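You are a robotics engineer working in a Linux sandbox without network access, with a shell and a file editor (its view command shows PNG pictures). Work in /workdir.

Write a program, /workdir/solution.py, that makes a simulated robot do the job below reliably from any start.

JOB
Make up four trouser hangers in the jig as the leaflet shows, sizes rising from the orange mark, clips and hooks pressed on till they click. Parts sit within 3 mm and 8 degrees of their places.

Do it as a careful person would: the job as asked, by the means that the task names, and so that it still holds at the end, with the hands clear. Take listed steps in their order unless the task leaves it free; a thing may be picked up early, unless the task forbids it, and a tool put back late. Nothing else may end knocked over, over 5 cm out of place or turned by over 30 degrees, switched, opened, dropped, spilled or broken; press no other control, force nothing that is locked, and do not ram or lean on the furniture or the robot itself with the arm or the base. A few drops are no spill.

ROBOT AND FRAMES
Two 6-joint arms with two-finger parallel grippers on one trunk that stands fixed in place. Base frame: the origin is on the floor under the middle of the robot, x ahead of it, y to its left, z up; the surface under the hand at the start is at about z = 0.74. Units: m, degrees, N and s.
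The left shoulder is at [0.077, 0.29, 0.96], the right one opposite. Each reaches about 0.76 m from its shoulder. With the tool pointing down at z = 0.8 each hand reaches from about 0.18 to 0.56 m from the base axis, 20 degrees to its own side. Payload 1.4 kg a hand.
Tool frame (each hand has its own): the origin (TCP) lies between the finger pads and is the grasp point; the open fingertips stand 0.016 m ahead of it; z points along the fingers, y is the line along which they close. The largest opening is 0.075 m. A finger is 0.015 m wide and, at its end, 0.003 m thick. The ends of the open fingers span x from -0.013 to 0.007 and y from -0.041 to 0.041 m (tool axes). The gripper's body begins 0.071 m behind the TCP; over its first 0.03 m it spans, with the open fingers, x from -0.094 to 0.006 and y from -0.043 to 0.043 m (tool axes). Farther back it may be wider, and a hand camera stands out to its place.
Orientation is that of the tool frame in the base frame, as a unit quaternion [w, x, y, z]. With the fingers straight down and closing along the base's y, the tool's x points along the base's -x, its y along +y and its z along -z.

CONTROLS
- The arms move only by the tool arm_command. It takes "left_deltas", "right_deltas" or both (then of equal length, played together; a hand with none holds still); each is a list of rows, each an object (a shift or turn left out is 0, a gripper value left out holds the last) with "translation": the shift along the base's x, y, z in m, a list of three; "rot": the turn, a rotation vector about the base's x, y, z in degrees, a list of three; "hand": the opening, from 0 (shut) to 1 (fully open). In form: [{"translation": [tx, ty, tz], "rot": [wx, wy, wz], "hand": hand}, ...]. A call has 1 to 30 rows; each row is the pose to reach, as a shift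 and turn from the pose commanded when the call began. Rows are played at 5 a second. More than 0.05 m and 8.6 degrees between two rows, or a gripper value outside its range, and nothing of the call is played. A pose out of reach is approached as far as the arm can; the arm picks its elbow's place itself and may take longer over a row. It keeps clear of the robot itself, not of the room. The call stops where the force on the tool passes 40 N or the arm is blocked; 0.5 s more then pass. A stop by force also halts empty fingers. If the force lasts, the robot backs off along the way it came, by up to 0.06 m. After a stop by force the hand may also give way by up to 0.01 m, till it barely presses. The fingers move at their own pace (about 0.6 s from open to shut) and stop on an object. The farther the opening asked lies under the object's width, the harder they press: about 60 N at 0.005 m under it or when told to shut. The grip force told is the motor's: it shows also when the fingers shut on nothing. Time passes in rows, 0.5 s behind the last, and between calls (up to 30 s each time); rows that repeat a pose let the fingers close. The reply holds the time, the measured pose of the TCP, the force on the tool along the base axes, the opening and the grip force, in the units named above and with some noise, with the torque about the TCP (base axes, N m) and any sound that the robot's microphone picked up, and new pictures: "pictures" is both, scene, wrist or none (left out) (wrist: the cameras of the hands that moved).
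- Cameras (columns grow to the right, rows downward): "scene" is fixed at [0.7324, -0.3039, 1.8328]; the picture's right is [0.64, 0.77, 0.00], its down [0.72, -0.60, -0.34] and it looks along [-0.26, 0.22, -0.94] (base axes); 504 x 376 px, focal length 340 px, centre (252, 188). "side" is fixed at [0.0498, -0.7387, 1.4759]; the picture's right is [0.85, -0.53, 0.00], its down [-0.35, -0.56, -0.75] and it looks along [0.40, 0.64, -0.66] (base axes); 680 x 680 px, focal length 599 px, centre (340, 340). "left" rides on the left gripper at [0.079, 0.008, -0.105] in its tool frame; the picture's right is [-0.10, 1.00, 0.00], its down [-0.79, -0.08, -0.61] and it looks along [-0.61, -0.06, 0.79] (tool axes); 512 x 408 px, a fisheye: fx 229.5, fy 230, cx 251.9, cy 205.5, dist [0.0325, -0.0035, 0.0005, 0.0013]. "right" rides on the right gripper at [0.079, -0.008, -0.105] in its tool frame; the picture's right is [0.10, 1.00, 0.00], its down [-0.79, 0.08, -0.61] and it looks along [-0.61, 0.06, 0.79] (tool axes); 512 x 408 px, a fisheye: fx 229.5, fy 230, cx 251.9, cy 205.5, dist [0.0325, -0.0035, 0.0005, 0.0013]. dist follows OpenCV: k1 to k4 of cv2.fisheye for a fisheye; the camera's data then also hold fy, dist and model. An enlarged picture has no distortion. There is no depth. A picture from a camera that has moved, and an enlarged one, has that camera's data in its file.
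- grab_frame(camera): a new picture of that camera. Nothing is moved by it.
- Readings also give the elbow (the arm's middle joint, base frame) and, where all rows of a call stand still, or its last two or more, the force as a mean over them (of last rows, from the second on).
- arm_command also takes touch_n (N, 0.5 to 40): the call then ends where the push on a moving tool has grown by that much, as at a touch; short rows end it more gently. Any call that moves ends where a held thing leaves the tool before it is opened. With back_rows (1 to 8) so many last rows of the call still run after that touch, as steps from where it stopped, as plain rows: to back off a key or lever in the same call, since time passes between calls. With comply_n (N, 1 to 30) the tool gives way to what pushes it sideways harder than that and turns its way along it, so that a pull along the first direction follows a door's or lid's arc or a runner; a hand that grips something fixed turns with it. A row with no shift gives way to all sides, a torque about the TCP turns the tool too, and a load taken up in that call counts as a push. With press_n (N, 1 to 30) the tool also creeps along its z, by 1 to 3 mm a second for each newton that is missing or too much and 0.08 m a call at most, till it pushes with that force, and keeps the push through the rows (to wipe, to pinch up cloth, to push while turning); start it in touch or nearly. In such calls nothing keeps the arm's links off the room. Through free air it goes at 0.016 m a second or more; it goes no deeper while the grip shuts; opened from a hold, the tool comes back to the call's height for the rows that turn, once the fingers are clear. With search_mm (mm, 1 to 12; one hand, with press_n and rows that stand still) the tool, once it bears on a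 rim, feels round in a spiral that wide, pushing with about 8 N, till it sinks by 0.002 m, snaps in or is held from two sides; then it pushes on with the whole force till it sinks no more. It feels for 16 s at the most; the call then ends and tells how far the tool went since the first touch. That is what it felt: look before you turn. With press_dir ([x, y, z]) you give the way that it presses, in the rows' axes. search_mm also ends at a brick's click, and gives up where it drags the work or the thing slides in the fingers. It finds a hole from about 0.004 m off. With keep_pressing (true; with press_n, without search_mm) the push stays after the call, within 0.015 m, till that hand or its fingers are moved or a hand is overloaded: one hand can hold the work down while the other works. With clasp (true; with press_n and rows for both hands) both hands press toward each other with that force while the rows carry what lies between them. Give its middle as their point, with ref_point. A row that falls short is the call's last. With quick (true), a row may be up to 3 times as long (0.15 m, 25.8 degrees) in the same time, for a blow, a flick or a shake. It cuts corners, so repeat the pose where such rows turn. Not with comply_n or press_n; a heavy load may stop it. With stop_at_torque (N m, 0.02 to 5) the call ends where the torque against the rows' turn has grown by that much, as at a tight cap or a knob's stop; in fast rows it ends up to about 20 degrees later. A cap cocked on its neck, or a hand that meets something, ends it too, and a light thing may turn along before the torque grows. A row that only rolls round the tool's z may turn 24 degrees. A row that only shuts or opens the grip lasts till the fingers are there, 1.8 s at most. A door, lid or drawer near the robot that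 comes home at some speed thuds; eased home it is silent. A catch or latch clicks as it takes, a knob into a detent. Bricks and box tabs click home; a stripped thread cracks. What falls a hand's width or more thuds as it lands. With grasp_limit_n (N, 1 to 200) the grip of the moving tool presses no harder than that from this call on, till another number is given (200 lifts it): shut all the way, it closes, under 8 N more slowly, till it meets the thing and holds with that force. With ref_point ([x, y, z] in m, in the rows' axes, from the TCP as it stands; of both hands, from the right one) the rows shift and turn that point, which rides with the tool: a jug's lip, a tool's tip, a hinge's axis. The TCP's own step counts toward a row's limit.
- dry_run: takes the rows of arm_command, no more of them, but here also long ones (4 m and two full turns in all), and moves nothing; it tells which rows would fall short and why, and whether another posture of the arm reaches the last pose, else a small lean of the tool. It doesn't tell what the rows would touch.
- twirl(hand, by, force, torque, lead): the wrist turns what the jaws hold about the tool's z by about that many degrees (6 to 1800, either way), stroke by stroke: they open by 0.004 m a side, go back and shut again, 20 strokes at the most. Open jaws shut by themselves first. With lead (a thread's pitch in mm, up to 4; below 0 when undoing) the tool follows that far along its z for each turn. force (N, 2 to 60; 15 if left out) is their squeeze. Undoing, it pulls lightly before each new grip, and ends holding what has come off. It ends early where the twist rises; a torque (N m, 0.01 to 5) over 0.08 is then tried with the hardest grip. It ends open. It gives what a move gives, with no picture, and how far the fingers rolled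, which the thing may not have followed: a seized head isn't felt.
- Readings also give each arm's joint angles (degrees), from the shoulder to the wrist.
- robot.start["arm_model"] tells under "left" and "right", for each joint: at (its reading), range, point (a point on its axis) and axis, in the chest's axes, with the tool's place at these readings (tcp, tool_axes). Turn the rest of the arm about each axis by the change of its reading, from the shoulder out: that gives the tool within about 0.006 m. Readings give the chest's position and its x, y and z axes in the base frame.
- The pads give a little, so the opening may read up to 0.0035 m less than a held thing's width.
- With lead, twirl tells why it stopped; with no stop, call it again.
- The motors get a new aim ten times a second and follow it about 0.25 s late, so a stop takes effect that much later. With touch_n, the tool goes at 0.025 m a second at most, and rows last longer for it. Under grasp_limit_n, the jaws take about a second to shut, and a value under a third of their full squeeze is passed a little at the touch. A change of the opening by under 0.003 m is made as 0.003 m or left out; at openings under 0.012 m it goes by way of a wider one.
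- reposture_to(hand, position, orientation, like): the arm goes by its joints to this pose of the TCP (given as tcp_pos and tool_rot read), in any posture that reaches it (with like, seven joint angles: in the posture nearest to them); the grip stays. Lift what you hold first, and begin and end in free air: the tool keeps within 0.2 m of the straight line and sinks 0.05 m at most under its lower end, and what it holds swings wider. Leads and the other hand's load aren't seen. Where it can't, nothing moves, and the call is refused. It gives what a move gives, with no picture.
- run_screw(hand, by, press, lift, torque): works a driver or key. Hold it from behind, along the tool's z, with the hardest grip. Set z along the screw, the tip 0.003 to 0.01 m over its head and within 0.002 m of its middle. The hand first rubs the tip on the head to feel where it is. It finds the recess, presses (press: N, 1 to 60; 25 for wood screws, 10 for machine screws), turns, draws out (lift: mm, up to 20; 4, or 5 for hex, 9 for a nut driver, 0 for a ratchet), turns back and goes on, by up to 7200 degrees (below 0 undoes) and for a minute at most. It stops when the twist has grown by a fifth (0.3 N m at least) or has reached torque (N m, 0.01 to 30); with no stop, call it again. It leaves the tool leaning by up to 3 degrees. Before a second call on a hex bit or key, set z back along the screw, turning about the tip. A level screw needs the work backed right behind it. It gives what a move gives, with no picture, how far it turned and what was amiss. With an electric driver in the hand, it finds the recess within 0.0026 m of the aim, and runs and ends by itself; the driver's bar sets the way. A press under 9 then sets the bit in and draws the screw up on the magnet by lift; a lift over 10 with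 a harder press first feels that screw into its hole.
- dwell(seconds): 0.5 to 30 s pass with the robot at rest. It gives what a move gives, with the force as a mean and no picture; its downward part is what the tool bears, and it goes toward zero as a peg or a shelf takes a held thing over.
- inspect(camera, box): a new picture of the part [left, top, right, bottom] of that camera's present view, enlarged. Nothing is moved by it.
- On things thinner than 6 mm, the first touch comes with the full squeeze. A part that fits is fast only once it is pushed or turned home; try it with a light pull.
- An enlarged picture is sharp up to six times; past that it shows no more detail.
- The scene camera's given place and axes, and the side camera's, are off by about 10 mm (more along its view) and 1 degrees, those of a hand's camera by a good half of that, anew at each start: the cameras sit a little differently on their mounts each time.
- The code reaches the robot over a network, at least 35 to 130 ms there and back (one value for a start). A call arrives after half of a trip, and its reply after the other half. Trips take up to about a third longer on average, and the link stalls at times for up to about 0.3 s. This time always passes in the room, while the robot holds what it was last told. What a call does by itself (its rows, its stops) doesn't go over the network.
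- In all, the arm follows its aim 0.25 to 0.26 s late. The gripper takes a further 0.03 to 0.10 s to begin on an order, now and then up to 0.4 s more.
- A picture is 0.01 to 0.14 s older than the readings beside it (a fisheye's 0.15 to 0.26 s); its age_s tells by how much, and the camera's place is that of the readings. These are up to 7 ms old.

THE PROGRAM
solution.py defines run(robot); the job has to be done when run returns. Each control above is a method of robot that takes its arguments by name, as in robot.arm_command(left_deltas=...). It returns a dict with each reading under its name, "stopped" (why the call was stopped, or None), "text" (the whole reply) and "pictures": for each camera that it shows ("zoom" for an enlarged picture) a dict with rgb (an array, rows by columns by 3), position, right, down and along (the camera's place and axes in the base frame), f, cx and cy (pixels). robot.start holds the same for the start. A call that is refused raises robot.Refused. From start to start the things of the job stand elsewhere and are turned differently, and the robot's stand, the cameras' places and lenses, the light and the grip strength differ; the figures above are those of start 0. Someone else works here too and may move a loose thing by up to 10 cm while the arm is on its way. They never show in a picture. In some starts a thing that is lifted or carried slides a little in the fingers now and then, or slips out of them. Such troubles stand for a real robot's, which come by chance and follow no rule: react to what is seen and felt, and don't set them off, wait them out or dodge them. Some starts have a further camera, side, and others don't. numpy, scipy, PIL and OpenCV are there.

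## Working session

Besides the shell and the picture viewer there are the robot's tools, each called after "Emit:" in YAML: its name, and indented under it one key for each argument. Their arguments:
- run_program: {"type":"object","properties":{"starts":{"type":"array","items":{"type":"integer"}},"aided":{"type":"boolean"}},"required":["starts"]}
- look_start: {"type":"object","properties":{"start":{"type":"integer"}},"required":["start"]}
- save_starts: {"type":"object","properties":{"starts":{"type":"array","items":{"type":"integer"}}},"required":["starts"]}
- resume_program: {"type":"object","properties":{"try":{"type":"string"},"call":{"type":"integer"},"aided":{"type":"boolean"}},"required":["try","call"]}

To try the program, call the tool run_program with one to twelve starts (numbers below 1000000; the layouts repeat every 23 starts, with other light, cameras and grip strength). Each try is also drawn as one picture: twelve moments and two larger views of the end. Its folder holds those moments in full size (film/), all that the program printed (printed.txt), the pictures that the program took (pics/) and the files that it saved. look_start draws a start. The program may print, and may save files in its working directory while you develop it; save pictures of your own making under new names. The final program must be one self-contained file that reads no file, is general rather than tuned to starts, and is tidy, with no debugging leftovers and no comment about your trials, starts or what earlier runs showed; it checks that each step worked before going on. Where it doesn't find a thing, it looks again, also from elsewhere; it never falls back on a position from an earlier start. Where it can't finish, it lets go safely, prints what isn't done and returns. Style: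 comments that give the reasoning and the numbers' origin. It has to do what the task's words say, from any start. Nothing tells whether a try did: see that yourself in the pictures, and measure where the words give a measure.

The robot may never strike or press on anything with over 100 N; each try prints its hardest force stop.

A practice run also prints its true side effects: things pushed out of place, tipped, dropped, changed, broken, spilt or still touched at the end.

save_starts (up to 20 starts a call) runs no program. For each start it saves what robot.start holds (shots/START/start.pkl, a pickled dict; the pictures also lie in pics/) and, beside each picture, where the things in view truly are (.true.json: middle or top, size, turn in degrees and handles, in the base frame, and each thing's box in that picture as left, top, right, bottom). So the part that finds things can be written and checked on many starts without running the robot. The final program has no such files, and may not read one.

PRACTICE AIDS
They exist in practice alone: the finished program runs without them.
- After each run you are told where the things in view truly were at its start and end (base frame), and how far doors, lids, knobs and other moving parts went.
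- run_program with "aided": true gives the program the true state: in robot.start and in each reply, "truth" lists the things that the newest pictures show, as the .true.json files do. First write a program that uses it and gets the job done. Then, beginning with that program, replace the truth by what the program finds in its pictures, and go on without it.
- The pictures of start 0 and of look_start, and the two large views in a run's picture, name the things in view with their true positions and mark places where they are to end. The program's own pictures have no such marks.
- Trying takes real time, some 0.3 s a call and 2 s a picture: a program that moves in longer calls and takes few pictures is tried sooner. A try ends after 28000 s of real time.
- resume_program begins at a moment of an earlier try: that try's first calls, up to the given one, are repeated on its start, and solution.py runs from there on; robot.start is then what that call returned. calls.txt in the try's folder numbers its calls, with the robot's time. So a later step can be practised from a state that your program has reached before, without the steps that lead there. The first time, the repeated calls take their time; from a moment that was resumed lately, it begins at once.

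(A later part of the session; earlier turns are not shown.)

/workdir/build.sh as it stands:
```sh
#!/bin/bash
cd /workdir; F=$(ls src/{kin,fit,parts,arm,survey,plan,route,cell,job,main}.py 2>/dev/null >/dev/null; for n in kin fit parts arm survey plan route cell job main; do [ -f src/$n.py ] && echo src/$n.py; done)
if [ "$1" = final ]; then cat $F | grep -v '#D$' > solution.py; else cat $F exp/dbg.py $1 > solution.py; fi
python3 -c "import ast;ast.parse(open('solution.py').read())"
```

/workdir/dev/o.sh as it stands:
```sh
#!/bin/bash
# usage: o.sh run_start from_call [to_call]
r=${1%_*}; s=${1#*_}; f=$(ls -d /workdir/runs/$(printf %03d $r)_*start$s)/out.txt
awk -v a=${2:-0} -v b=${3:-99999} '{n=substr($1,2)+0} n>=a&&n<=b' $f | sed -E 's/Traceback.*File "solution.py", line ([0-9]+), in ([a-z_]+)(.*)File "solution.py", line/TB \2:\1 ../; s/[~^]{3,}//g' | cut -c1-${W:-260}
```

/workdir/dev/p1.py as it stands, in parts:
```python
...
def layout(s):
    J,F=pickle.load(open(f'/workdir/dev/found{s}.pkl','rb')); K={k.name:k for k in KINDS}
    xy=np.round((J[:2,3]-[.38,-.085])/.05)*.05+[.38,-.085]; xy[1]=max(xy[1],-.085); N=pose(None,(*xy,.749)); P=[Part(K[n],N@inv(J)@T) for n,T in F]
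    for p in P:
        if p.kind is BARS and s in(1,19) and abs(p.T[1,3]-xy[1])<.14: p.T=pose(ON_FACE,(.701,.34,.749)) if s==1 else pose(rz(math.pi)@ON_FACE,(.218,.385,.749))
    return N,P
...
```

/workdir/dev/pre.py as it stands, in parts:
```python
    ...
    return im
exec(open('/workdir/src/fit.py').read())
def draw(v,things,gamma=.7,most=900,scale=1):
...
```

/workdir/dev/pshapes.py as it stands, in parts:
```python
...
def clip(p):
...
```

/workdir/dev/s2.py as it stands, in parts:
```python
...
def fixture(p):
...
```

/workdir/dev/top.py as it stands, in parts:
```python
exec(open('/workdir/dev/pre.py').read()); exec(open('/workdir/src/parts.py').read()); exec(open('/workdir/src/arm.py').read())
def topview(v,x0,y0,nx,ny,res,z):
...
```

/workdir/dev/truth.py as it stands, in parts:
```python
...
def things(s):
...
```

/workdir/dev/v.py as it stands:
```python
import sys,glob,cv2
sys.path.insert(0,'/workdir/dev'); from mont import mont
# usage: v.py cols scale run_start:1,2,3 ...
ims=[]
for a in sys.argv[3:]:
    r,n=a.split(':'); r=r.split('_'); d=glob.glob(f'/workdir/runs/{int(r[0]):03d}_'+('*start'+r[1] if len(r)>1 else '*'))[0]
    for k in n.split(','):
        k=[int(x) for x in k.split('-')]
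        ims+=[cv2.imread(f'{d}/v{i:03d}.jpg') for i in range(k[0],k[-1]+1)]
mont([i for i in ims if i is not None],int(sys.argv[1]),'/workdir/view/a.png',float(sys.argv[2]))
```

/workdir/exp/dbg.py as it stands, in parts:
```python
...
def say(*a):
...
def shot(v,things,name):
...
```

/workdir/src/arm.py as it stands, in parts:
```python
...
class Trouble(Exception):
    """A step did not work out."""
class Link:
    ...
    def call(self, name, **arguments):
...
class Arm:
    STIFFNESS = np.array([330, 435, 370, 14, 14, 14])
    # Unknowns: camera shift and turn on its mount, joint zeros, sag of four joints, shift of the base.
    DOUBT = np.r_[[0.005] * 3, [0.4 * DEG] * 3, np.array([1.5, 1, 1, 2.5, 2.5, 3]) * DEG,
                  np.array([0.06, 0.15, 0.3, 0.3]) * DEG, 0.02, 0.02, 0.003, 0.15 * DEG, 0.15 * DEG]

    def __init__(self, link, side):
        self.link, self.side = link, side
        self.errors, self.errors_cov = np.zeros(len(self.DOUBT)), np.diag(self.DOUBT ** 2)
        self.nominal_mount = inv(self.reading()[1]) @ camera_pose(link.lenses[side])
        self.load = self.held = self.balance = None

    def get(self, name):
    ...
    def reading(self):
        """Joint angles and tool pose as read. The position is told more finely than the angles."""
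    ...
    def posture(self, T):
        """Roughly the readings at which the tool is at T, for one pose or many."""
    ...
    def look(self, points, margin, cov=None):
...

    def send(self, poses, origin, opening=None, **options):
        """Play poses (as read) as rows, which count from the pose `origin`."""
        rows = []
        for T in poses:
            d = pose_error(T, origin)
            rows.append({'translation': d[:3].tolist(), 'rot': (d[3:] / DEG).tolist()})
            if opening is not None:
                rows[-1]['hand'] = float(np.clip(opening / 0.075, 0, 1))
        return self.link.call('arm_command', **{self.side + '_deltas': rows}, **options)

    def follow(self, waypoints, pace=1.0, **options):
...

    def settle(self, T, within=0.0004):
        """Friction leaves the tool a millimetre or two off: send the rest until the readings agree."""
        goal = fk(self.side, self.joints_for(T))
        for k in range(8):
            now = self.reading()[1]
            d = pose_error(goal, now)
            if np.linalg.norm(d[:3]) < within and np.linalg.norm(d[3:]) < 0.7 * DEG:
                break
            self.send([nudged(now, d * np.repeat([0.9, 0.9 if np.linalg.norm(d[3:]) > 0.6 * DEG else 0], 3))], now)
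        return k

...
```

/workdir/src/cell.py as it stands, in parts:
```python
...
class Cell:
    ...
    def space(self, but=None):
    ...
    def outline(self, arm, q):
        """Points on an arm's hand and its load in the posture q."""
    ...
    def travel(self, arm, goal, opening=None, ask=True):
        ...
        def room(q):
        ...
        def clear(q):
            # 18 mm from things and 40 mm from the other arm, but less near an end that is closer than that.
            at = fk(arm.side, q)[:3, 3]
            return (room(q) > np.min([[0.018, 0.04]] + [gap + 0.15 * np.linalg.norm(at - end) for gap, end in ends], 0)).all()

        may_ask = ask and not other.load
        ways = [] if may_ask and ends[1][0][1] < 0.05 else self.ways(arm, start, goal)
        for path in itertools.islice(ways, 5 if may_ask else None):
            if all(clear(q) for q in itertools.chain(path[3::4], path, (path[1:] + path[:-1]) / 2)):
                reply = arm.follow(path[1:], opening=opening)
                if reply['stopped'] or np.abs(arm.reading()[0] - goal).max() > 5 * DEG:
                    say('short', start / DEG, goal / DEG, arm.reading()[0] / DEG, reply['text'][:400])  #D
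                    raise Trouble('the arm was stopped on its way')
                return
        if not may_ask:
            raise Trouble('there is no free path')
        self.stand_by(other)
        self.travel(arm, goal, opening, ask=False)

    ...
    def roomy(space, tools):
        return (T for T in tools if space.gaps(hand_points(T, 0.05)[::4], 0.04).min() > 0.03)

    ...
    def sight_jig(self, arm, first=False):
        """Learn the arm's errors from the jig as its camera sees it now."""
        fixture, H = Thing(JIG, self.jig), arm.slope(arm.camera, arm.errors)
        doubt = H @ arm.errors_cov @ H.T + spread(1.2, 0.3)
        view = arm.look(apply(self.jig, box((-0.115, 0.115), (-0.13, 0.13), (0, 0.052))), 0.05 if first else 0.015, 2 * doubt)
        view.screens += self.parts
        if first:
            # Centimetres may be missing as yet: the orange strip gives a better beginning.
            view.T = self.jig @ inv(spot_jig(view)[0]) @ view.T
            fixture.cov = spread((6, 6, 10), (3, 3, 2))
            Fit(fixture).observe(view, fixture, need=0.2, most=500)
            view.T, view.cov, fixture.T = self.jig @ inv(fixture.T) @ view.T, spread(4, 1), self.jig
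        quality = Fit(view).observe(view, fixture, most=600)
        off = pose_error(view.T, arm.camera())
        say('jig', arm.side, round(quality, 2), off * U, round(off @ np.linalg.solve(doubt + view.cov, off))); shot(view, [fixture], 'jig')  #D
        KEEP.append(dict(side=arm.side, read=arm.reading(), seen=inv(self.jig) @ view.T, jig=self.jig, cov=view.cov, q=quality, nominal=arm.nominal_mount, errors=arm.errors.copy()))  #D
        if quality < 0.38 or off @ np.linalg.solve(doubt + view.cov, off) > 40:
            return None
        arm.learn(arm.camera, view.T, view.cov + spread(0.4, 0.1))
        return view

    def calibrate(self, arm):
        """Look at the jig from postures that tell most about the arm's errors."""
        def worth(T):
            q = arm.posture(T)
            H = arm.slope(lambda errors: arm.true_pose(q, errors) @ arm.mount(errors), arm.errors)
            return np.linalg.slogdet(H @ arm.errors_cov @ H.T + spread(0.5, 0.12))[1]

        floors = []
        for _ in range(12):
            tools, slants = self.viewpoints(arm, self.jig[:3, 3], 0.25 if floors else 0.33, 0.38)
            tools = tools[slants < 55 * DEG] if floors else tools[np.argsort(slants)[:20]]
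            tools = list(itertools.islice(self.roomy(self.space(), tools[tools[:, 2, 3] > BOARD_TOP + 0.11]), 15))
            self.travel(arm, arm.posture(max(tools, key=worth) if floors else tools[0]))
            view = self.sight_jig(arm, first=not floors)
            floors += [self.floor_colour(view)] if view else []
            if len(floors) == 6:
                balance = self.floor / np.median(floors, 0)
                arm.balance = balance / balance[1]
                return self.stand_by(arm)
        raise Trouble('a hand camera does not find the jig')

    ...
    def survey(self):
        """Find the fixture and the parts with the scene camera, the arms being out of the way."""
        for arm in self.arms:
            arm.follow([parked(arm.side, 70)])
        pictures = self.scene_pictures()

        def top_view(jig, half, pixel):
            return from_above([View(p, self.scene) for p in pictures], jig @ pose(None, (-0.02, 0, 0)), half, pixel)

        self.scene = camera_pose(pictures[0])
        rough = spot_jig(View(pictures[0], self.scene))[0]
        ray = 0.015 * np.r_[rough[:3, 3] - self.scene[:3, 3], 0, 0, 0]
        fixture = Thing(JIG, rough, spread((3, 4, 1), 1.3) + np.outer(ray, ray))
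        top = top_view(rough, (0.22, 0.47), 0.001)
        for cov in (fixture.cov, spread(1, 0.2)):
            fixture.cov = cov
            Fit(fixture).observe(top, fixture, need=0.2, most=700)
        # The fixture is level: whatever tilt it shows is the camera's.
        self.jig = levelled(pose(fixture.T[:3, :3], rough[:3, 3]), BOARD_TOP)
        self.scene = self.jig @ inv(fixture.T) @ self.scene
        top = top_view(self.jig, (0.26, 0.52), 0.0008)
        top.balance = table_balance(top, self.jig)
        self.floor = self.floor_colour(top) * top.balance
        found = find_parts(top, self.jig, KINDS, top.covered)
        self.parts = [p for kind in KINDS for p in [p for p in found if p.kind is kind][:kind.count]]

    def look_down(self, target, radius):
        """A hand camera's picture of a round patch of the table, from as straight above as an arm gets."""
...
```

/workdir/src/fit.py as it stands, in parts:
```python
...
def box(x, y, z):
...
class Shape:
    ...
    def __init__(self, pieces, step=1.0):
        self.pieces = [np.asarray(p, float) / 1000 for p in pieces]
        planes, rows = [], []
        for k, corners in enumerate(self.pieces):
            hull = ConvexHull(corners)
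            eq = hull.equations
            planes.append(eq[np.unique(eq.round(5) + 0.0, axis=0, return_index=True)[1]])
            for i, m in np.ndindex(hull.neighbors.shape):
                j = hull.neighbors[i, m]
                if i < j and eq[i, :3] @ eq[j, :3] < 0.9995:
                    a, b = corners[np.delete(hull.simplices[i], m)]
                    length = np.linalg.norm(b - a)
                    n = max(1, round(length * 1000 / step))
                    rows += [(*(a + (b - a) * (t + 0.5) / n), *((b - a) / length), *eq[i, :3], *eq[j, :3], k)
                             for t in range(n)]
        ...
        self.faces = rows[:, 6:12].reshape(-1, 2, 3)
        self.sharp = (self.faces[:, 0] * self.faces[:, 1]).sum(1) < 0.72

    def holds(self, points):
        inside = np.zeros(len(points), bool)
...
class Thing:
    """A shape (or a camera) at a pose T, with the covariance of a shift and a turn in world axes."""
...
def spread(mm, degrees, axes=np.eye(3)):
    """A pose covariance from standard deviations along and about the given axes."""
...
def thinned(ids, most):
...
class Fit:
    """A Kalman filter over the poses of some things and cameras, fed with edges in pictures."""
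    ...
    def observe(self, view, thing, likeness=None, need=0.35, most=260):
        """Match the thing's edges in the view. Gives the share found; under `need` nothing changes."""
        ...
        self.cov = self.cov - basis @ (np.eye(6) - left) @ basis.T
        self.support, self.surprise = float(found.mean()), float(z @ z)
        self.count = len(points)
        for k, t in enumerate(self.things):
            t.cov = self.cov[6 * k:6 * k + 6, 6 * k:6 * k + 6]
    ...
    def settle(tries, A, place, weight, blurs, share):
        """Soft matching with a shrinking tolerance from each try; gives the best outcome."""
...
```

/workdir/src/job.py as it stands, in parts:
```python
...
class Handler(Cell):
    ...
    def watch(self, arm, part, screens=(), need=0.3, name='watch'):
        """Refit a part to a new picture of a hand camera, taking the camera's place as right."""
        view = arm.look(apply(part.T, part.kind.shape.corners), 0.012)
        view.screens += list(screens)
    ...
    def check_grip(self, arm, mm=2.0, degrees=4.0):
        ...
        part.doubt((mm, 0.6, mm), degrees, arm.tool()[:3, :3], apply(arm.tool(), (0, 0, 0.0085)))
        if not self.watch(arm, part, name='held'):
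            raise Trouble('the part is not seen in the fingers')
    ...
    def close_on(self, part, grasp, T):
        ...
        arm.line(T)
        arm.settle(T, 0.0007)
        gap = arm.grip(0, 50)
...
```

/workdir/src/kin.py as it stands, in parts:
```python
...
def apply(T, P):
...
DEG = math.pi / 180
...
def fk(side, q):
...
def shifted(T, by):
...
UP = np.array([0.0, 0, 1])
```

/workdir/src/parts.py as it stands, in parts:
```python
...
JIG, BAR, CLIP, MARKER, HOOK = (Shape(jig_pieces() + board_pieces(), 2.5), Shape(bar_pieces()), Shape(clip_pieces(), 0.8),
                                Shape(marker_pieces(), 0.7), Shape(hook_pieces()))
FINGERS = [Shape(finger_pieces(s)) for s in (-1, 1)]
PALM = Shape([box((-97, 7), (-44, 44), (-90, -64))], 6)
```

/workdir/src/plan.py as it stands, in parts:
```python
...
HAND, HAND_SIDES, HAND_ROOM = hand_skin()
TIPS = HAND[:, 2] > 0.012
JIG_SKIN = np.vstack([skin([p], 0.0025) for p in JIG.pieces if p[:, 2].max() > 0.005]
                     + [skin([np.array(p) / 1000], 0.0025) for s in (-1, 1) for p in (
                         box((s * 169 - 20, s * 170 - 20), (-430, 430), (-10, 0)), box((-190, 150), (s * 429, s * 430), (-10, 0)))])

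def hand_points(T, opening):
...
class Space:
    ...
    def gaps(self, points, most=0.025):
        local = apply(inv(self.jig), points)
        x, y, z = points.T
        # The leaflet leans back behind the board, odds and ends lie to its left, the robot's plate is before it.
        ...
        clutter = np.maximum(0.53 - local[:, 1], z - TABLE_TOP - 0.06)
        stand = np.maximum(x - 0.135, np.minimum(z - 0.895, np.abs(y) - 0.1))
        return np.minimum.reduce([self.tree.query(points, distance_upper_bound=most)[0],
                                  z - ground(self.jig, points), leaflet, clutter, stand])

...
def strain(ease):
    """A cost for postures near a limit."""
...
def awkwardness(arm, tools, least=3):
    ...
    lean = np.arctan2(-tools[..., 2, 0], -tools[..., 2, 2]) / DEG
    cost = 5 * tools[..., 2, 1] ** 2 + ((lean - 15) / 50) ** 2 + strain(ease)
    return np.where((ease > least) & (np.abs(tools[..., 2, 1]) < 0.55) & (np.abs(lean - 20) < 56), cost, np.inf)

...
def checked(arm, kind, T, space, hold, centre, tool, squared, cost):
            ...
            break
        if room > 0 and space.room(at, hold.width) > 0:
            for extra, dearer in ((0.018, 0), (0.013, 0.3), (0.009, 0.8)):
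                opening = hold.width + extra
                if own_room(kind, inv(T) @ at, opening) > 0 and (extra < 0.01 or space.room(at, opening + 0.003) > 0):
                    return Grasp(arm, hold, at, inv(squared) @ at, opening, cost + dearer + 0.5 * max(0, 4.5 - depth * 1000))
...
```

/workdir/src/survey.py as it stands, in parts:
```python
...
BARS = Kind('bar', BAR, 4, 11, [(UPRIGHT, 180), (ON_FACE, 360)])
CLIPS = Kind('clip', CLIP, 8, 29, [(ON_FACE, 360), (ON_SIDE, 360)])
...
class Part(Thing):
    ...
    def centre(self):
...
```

```bash
cd /workdir && python3 - <<'E'
def sub(f,*prs):
    s=open(f).read()
    for a,b in zip(prs[::2],prs[1::2]):
        assert a in s,(f,a); s=s.replace(a,b)
    open(f,'w').write(s)
open('dev/ed.py','w').write('''def sub(f,*prs):
    f='/workdir/'+f; s=open(f).read()
    for a,b in zip(prs[::2],prs[1::2]):
        assert a in s,(f,a); s=s.replace(a,b)
    open(f,'w').write(s)
def between(f,a,b,new):
    f='/workdir/'+f; s=open(f).read(); i=s.index(a); j=s.index(b,i+1) if b else len(s); open(f,'w').write(s[:i]+new+s[j:])
''')
sub('src/arm.py',"0.02, 0.02, 0.003, 0.15 * DEG, 0.15 * DEG]","0.02, 0.02, 0.004, 0.7 * DEG, 0.7 * DEG]",
'''    def send(self, poses, origin, opening=None, **options):
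        """Play poses (as read) as rows, which count from the pose `origin`."""
        rows = []
        for T in poses:
            d = pose_error(T, origin)
            rows.append({'translation': d[:3].tolist(), 'rot': (d[3:] / DEG).tolist()})
            if opening is not None:
                rows[-1]['hand'] = float(np.clip(opening / 0.075, 0, 1))
        return self.link.call('arm_command', **{self.side + '_deltas': rows}, **options)
''','''    def send(self, poses, origin, opening=None, control='arm_command', **options):
        """Play poses (as read) as rows, which count from the pose `origin`."""
        hand = {} if opening is None else {'hand': float(np.clip(opening / 0.075, 0, 1))}
        rows = [{'translation': d[:3].tolist(), 'rot': (d[3:] / DEG).tolist(), **hand}
                for d in (pose_error(T, origin) for T in poses)]
        return self.link.call(control, **{self.side + '_deltas': rows}, **options)

    def permitted(self, postures):
        """Would the robot, which keeps a wide berth round itself, let the arm go through these postures?"""
        try:
            reply = self.send([fk(self.side, q) for q in thinned(postures, 30)], self.reading()[1], control='dry_run')
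        except self.link.robot.Refused:
            return False
        return 'would meet' not in reply['text']
''',
'''        for k in range(8):
            now = self.reading()[1]
            d = pose_error(goal, now)
            if np.linalg.norm(d[:3]) < within and np.linalg.norm(d[3:]) < 0.7 * DEG:
                break''','''        for k in range(tries):
            now = self.reading()[1]
            d = pose_error(goal, now)
            if np.linalg.norm(d[:3]) < within and np.linalg.norm(d[3:]) < DEG:
                break''',"def settle(self, T, within=0.0004):","def settle(self, T, within, tries=3):")
sub('src/plan.py',"        stand = np.maximum(x - 0.135, np.minimum(z - 0.895, np.abs(y) - 0.1))\n","","leaflet, clutter, stand])","leaflet, clutter, x - 0.14])","x, y, z = points.T","x, _, z = points.T",
'''    cost = 5 * tools[..., 2, 1] ** 2 + ((lean - 15) / 50) ** 2 + strain(ease)
''','''    nearest = (tools[..., 0, :] @ HAND_CORNERS.T).min(-1)
    cost = 5 * tools[..., 2, 1] ** 2 + ((lean - 15) / 50) ** 2 + strain(ease) + (np.maximum(BERTH - nearest, 0) / 0.025) ** 2
''',"TIPS = HAND[:, 2] > 0.012\n","""TIPS = HAND[:, 2] > 0.012
HAND_CORNERS = np.array([(*p, 1000) for p in box((-94, 6), (-43, 43), (-80, -190)) + [(101, 0, -125)]]) / 1000
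BERTH = 0.19  # with the hand nearer than this (x) the robot may refuse to go on, to keep clear of its body
""",
'''        if room > 0 and space.room(at, hold.width) > 0:
''','''        if room > 0 and space.room(at, hold.width) > 0:
            if hand_points(at, hold.width)[:, 0].min() < BERTH and not arm.permitted(arm.posture(np.array([shifted(at, 0.04 * UP), at]))):
                break
''')
sub('src/cell.py',"""(path[1:] + path[:-1]) / 2)):
""","""(path[1:] + path[:-1]) / 2)):
                if min(self.outline(arm, q)[:, 0].min() for q in path) < BERTH and not arm.permitted(path):
                    if arm.permitted([goal]):
                        continue
                    raise Trouble('the goal is too near the body')
""","        return (T for T in tools if space.gaps(hand_points(T, 0.05)[::4], 0.04).min() > 0.03)","        return (T for T in tools if space.gaps(hand_points(T, 0.05)[::4], 0.04).min() > 0.03 and (HAND_CORNERS @ T[0]).min() > BERTH + 0.02)",
"tools[slants < 55 * DEG]","tools[slants < 47 * DEG]",
"view.cov + spread(0.4, 0.1)","view.cov + spread(0.45, 0.1)")
sub('src/fit.py',"self.support, self.surprise = float(found.mean()), float(z @ z)","self.support = found[thing.shape.telltale[ids]].sum() / (thing.shape.telltale[ids].sum() + 2)",
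"        self.count = len(points)\n","",
"        self.sharp = (self.faces[:, 0] * self.faces[:, 1]).sum(1) < 0.72\n","        self.sharp = (self.faces[:, 0] * self.faces[:, 1]).sum(1) < 0.72\n        self.telltale = np.ones(len(rows), bool)\n")
sub('src/parts.py',"FINGERS = [","""# A clip's outline is nearly the same end for end: only its steel spring and its bridge tell which is the top.
CLIP.telltale = cKDTree(CLIP.points).query(CLIP.points * [1, 1, -1] + [0, 0, 0.056])[0] > 0.002
FINGERS = [""")
sub('src/job.py',"arm.settle(T, 0.0007)","arm.settle(T, 0.0011, 2)",
"if not self.watch(arm, part, name='held'):","if not self.watch(arm, part, name='held') and part.kind is not BARS:",
"arm.look(apply(part.T, part.kind.shape.corners), 0.012)","arm.look(apply(part.T, np.clip(part.shape.corners, -0.1, 0.1)), 0.012)")
sub('exp/f1.py',",.0005)",",.0005,7)")
E
python3 dev/v.py 2 1 15_11:19 15_7:26; ./build.sh exp/f1.py
```

```text
(no output)
```

View /workdir/view/a.png

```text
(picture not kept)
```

```bash
cd /workdir && sed -i 's/xy\[1\]=max(xy\[1\],-.085);/xy[1]=max(xy[1],-.085); xy[0]=.43 if s==11 else xy[0];/' dev/p1.py && cat > /tmp/t.py <<'E'
__name__='x'; exec(open('/workdir/dev/p1.py').read())
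for s in range(23):
    J,P=layout(s); D=[min(np.linalg.norm(np.array(t['centre'])[:2]-p.centre()[:2]) for p in P)*1000 for t in things(s) if 'clip' in t['name'] or 'marker' in t['name']]
    print(s,np.sort(D)[[len(D)//2,-2,-1]].round(),end=' | ')
J,P=layout(11); print([(p.centre()[:2]*1000).round().tolist() for p in P if p.kind is CLIPS])
E
python3 /tmp/t.py; python3 dev/mont.py view/a.png 2 1 runs/015_start11/film/00_0s.png $(ls runs/015_start11/film/11_*)
```

```text
0 [1. 1. 2.] | 1 [1. 1. 1.] | 2 [1. 1. 1.] | 3 [1. 1. 2.] | 4 [1. 1. 1.] | 5 [  1.  47. 103.] | 6 [1. 1. 1.] | 7 [1. 1. 1.] | 8 [1. 1. 1.] | 9 [ 2.  3. 43.] | 10 [1. 2. 3.] | 11 [1. 1. 1.] | 12 [1. 1. 1.] | 13 [49. 50. 51.] | 14 [1. 1. 1.] | 15 [1. 2. 3.] | 16 [1. 1. 1.] | 17 [1. 1. 2.] | 18 [1. 1. 1.] | 19 [1. 1. 1.] | 20 [1. 1. 1.] | 21 [1. 1. 2.] | 22 [1. 1. 1.] | [[528.0, -382.0], [506.0, -282.0], [264.0, -351.0], [405.0, -273.0], [279.0, -44.0], [414.0, -160.0], [262.0, -288.0], [273.0, -149.0]]
```

View /workdir/view/a.png

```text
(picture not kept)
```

```bash
cd /workdir && sed -i 's/xy\[0\]=.43 if s==11 else xy\[0\];/xy[0]=.43 if s==11 else xy[0]; xy[1]=.015 if s==13 else xy[1];/' dev/p1.py && python3 - <<'E'
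exec(open('dev/ed.py').read())
sub('src/cell.py',"            Fit(fixture).observe(top, fixture, need=0.2, most=700)\n","            quality = Fit(fixture).observe(top, fixture, need=0.2, most=700)\n            say('fixture', round(quality, 2), pose_error(fixture.T, rough) * U)  #D\n",
"[:kind.count]]\n","[:kind.count]]\n        say('survey', ' '.join(p.kind.name[:2] + '%d' % (100 * p.score) for p in self.parts)); shot(top, self.parts + [Thing(JIG, self.jig)], 'survey')  #D\n")
E
./build.sh exp/f1.py
```

```text
(no output)
```

Emit:
run_program:
  starts: [7,11,12]

```text
start 7: the program ran to its end; ended at 205 s after 198 calls; force stops 0; side effects: none; picture: runs/017_start7/film.png
truly, at the start (base frame, m): hanger bar middle [0.235, 0.205, 0.768], turned -90.0 degrees; yellow size marker middle [0.468, -0.387, 0.757], turned -118.0 degrees; hanger bar middle [0.287, 0.205, 0.768], turned -90.0 degrees; green size marker middle [0.401, -0.275, 0.757], turned -13.0 degrees; hanger bar middle [0.339, 0.205, 0.768], turned -90.0 degrees; blue size marker middle [0.522, -0.361, 0.757], turned 99.0 degrees; hanger bar middle [0.391, 0.205, 0.768], turned -90.0 degrees; red size marker middle [0.196, -0.283, 0.757], turned 154.0 degrees; trouser clip middle [0.198, -0.052, 0.757], turned -82.0 degrees; trouser clip middle [0.181, -0.355, 0.755], turned -41.0 degrees; swivel hook middle [0.53, -0.011, 0.752], turned 41.0 degrees; trouser clip middle [0.54, -0.172, 0.755], turned -45.0 degrees; trouser clip middle [0.43, -0.488, 0.758], turned -59.0 degrees; swivel hook middle [0.538, 0.288, 0.749], turned -33.0 degrees; trouser clip middle [0.324, -0.493, 0.758], turned 54.0 degrees; trouser clip middle [0.547, -0.258, 0.749], turned 172.0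 degrees
truly, at the end (base frame, m): hanger bar middle [0.235, 0.205, 0.768], turned -90.0 degrees; yellow size marker middle [0.468, -0.387, 0.757], turned -118.0 degrees; hanger bar middle [0.287, 0.205, 0.768], turned -90.0 degrees; green size marker middle [0.401, -0.275, 0.757], turned -13.0 degrees; hanger bar middle [0.339, 0.205, 0.768], turned -90.0 degrees; blue size marker middle [0.522, -0.361, 0.757], turned 99.0 degrees; hanger bar middle [0.47, -0.084, 0.808], turned -90.0 degrees; red size marker middle [0.196, -0.283, 0.757], turned 154.0 degrees; trouser clip middle [0.199, -0.051, 0.757], turned -82.0 degrees; trouser clip middle [0.181, -0.355, 0.755], turned -41.0 degrees; swivel hook middle [0.53, -0.011, 0.752], turned 41.0 degrees; trouser clip middle [0.54, -0.172, 0.755], turned -45.0 degrees; trouser clip middle [0.494, -0.002, 0.765], turned -126.0 degrees; swivel hook middle [0.538, 0.288, 0.749], turned -33.0 degrees; trouser clip middle [0.324, -0.493, 0.758], turned 54.0 degrees; trouser clip middle [0.547, -0.258, 0.749], turned 172.0 degrees

start 11: the program ran to its end; ended at 236 s after 173 calls; force stops 0; side effects: none; picture: runs/017_start11/film.png
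truly, at the start (base frame, m): hanger bar middle [0.285, 0.305, 0.768], turned -90.0 degrees; yellow size marker middle [0.437, -0.391, 0.757], turned 5.0 degrees; hanger bar middle [0.337, 0.305, 0.768], turned -90.0 degrees; green size marker middle [0.576, -0.042, 0.757], turned -105.0 degrees; hanger bar middle [0.389, 0.305, 0.768], turned -90.0 degrees; blue size marker middle [0.341, -0.282, 0.757], turned 177.0 degrees; hanger bar middle [0.441, 0.305, 0.768], turned -90.0 degrees; red size marker middle [0.529, -0.217, 0.757], turned -122.0 degrees; trouser clip middle [0.28, -0.045, 0.758], turned -144.0 degrees; trouser clip middle [0.272, -0.149, 0.758], turned 88.0 degrees; swivel hook middle [0.575, 0.269, 0.751], turned -148.0 degrees; trouser clip middle [0.262, -0.289, 0.758], turned -179.0 degrees; trouser clip middle [0.415, -0.161, 0.758], turned -165.0 degrees; swivel hook middle [0.229, 0.288, 0.749], turned 133.0 degrees; trouser clip middle [0.404, -0.273, 0.758], turned 121.0 degrees; trouser clip middle [0.527, -0.382, 0.758], turned 106.0 degrees
truly, at the end (base frame, m): hanger bar middle [0.285, 0.305, 0.768], turned -90.0 degrees; yellow size marker middle [0.437, -0.391, 0.757], turned 5.0 degrees; hanger bar middle [0.337, 0.305, 0.768], turned -90.0 degrees; green size marker middle [0.576, -0.042, 0.757], turned -105.0 degrees; hanger bar middle [0.389, 0.305, 0.768], turned -90.0 degrees; blue size marker middle [0.341, -0.282, 0.757], turned 177.0 degrees; hanger bar middle [0.52, 0.015, 0.808], turned -90.0 degrees; red size marker middle [0.52, 0.015, 0.818], turned 175.0 degrees; trouser clip middle [0.28, -0.045, 0.758], turned -144.0 degrees; trouser clip middle [0.272, -0.149, 0.758], turned 88.0 degrees; swivel hook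 middle [0.575, 0.269, 0.751], turned -148.0 degrees; trouser clip middle [0.262, -0.289, 0.758], turned -179.0 degrees; trouser clip middle [0.415, -0.161, 0.758], turned -165.0 degrees; swivel hook middle [0.229, 0.288, 0.749], turned 133.0 degrees; trouser clip middle [0.404, -0.273, 0.758], turned 121.0 degrees; trouser clip middle [0.52, 0.097, 0.797], turned 90.0 degrees

start 12: the program ran to its end; ended at 188 s after 128 calls; force stops 0; side effects: none; picture: runs/017_start12/film.png
truly, at the start (base frame, m): hanger bar middle [0.335, 0.355, 0.768], turned -90.0 degrees; yellow size marker middle [0.609, -0.341, 0.757], turned -119.0 degrees; hanger bar middle [0.387, 0.355, 0.768], turned -90.0 degrees; green size marker middle [0.361, -0.1, 0.757], turned 106.0 degrees; hanger bar middle [0.439, 0.355, 0.768], turned -90.0 degrees; blue size marker middle [0.566, -0.341, 0.757], turned -169.0 degrees; hanger bar middle [0.64, 0.234, 0.759], turned -90.0 degrees; red size marker middle [0.46, -0.239, 0.757], turned 108.0 degrees; trouser clip middle [0.286, -0.121, 0.756], turned -73.0 degrees; trouser clip middle [0.407, -0.361, 0.758], turned -93.0 degrees; swivel hook middle [0.565, 0.24, 0.755], turned -95.0 degrees; trouser clip middle [0.622, -0.096, 0.758], turned 175.0 degrees; trouser clip middle [0.379, -0.246, 0.758], turned 85.0 degrees; swivel hook middle [0.581, 0.464, 0.755], turned -32.0 degrees; trouser clip middle [0.574, -0.194, 0.758], turned -20.0 degrees; trouser clip middle [0.48, -0.348, 0.758], turned 143.0 degrees
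truly, at the end (base frame, m): hanger bar middle [0.335, 0.355, 0.768], turned -90.0 degrees; yellow size marker middle [0.609, -0.341, 0.757], turned -119.0 degrees; hanger bar middle [0.387, 0.355, 0.768], turned -90.0 degrees; green size marker middle [0.361, -0.1, 0.757], turned 106.0 degrees; hanger bar middle [0.439, 0.355, 0.768], turned -90.0 degrees; blue size marker middle [0.566, -0.341, 0.757], turned -169.0 degrees; hanger bar middle [0.57, 0.065, 0.808], turned -90.0 degrees; red size marker middle [0.456, -0.154, 0.757], turned 108.0 degrees; trouser clip middle [0.286, -0.121, 0.756], turned -73.0 degrees; trouser clip middle [0.57, 0.153, 0.798], turned -90.0 degrees; swivel hook middle [0.565, 0.24, 0.755], turned -95.0 degrees; trouser clip middle [0.622, -0.096, 0.758], turned 175.0 degrees; trouser clip middle [0.379, -0.246, 0.758], turned 85.0 degrees; swivel hook middle [0.581, 0.464, 0.755], turned -32.0 degrees; trouser clip middle [0.574, -0.194, 0.758], turned -20.0 degrees; trouser clip middle [0.48, -0.348, 0.758], turned 143.0 degrees
```

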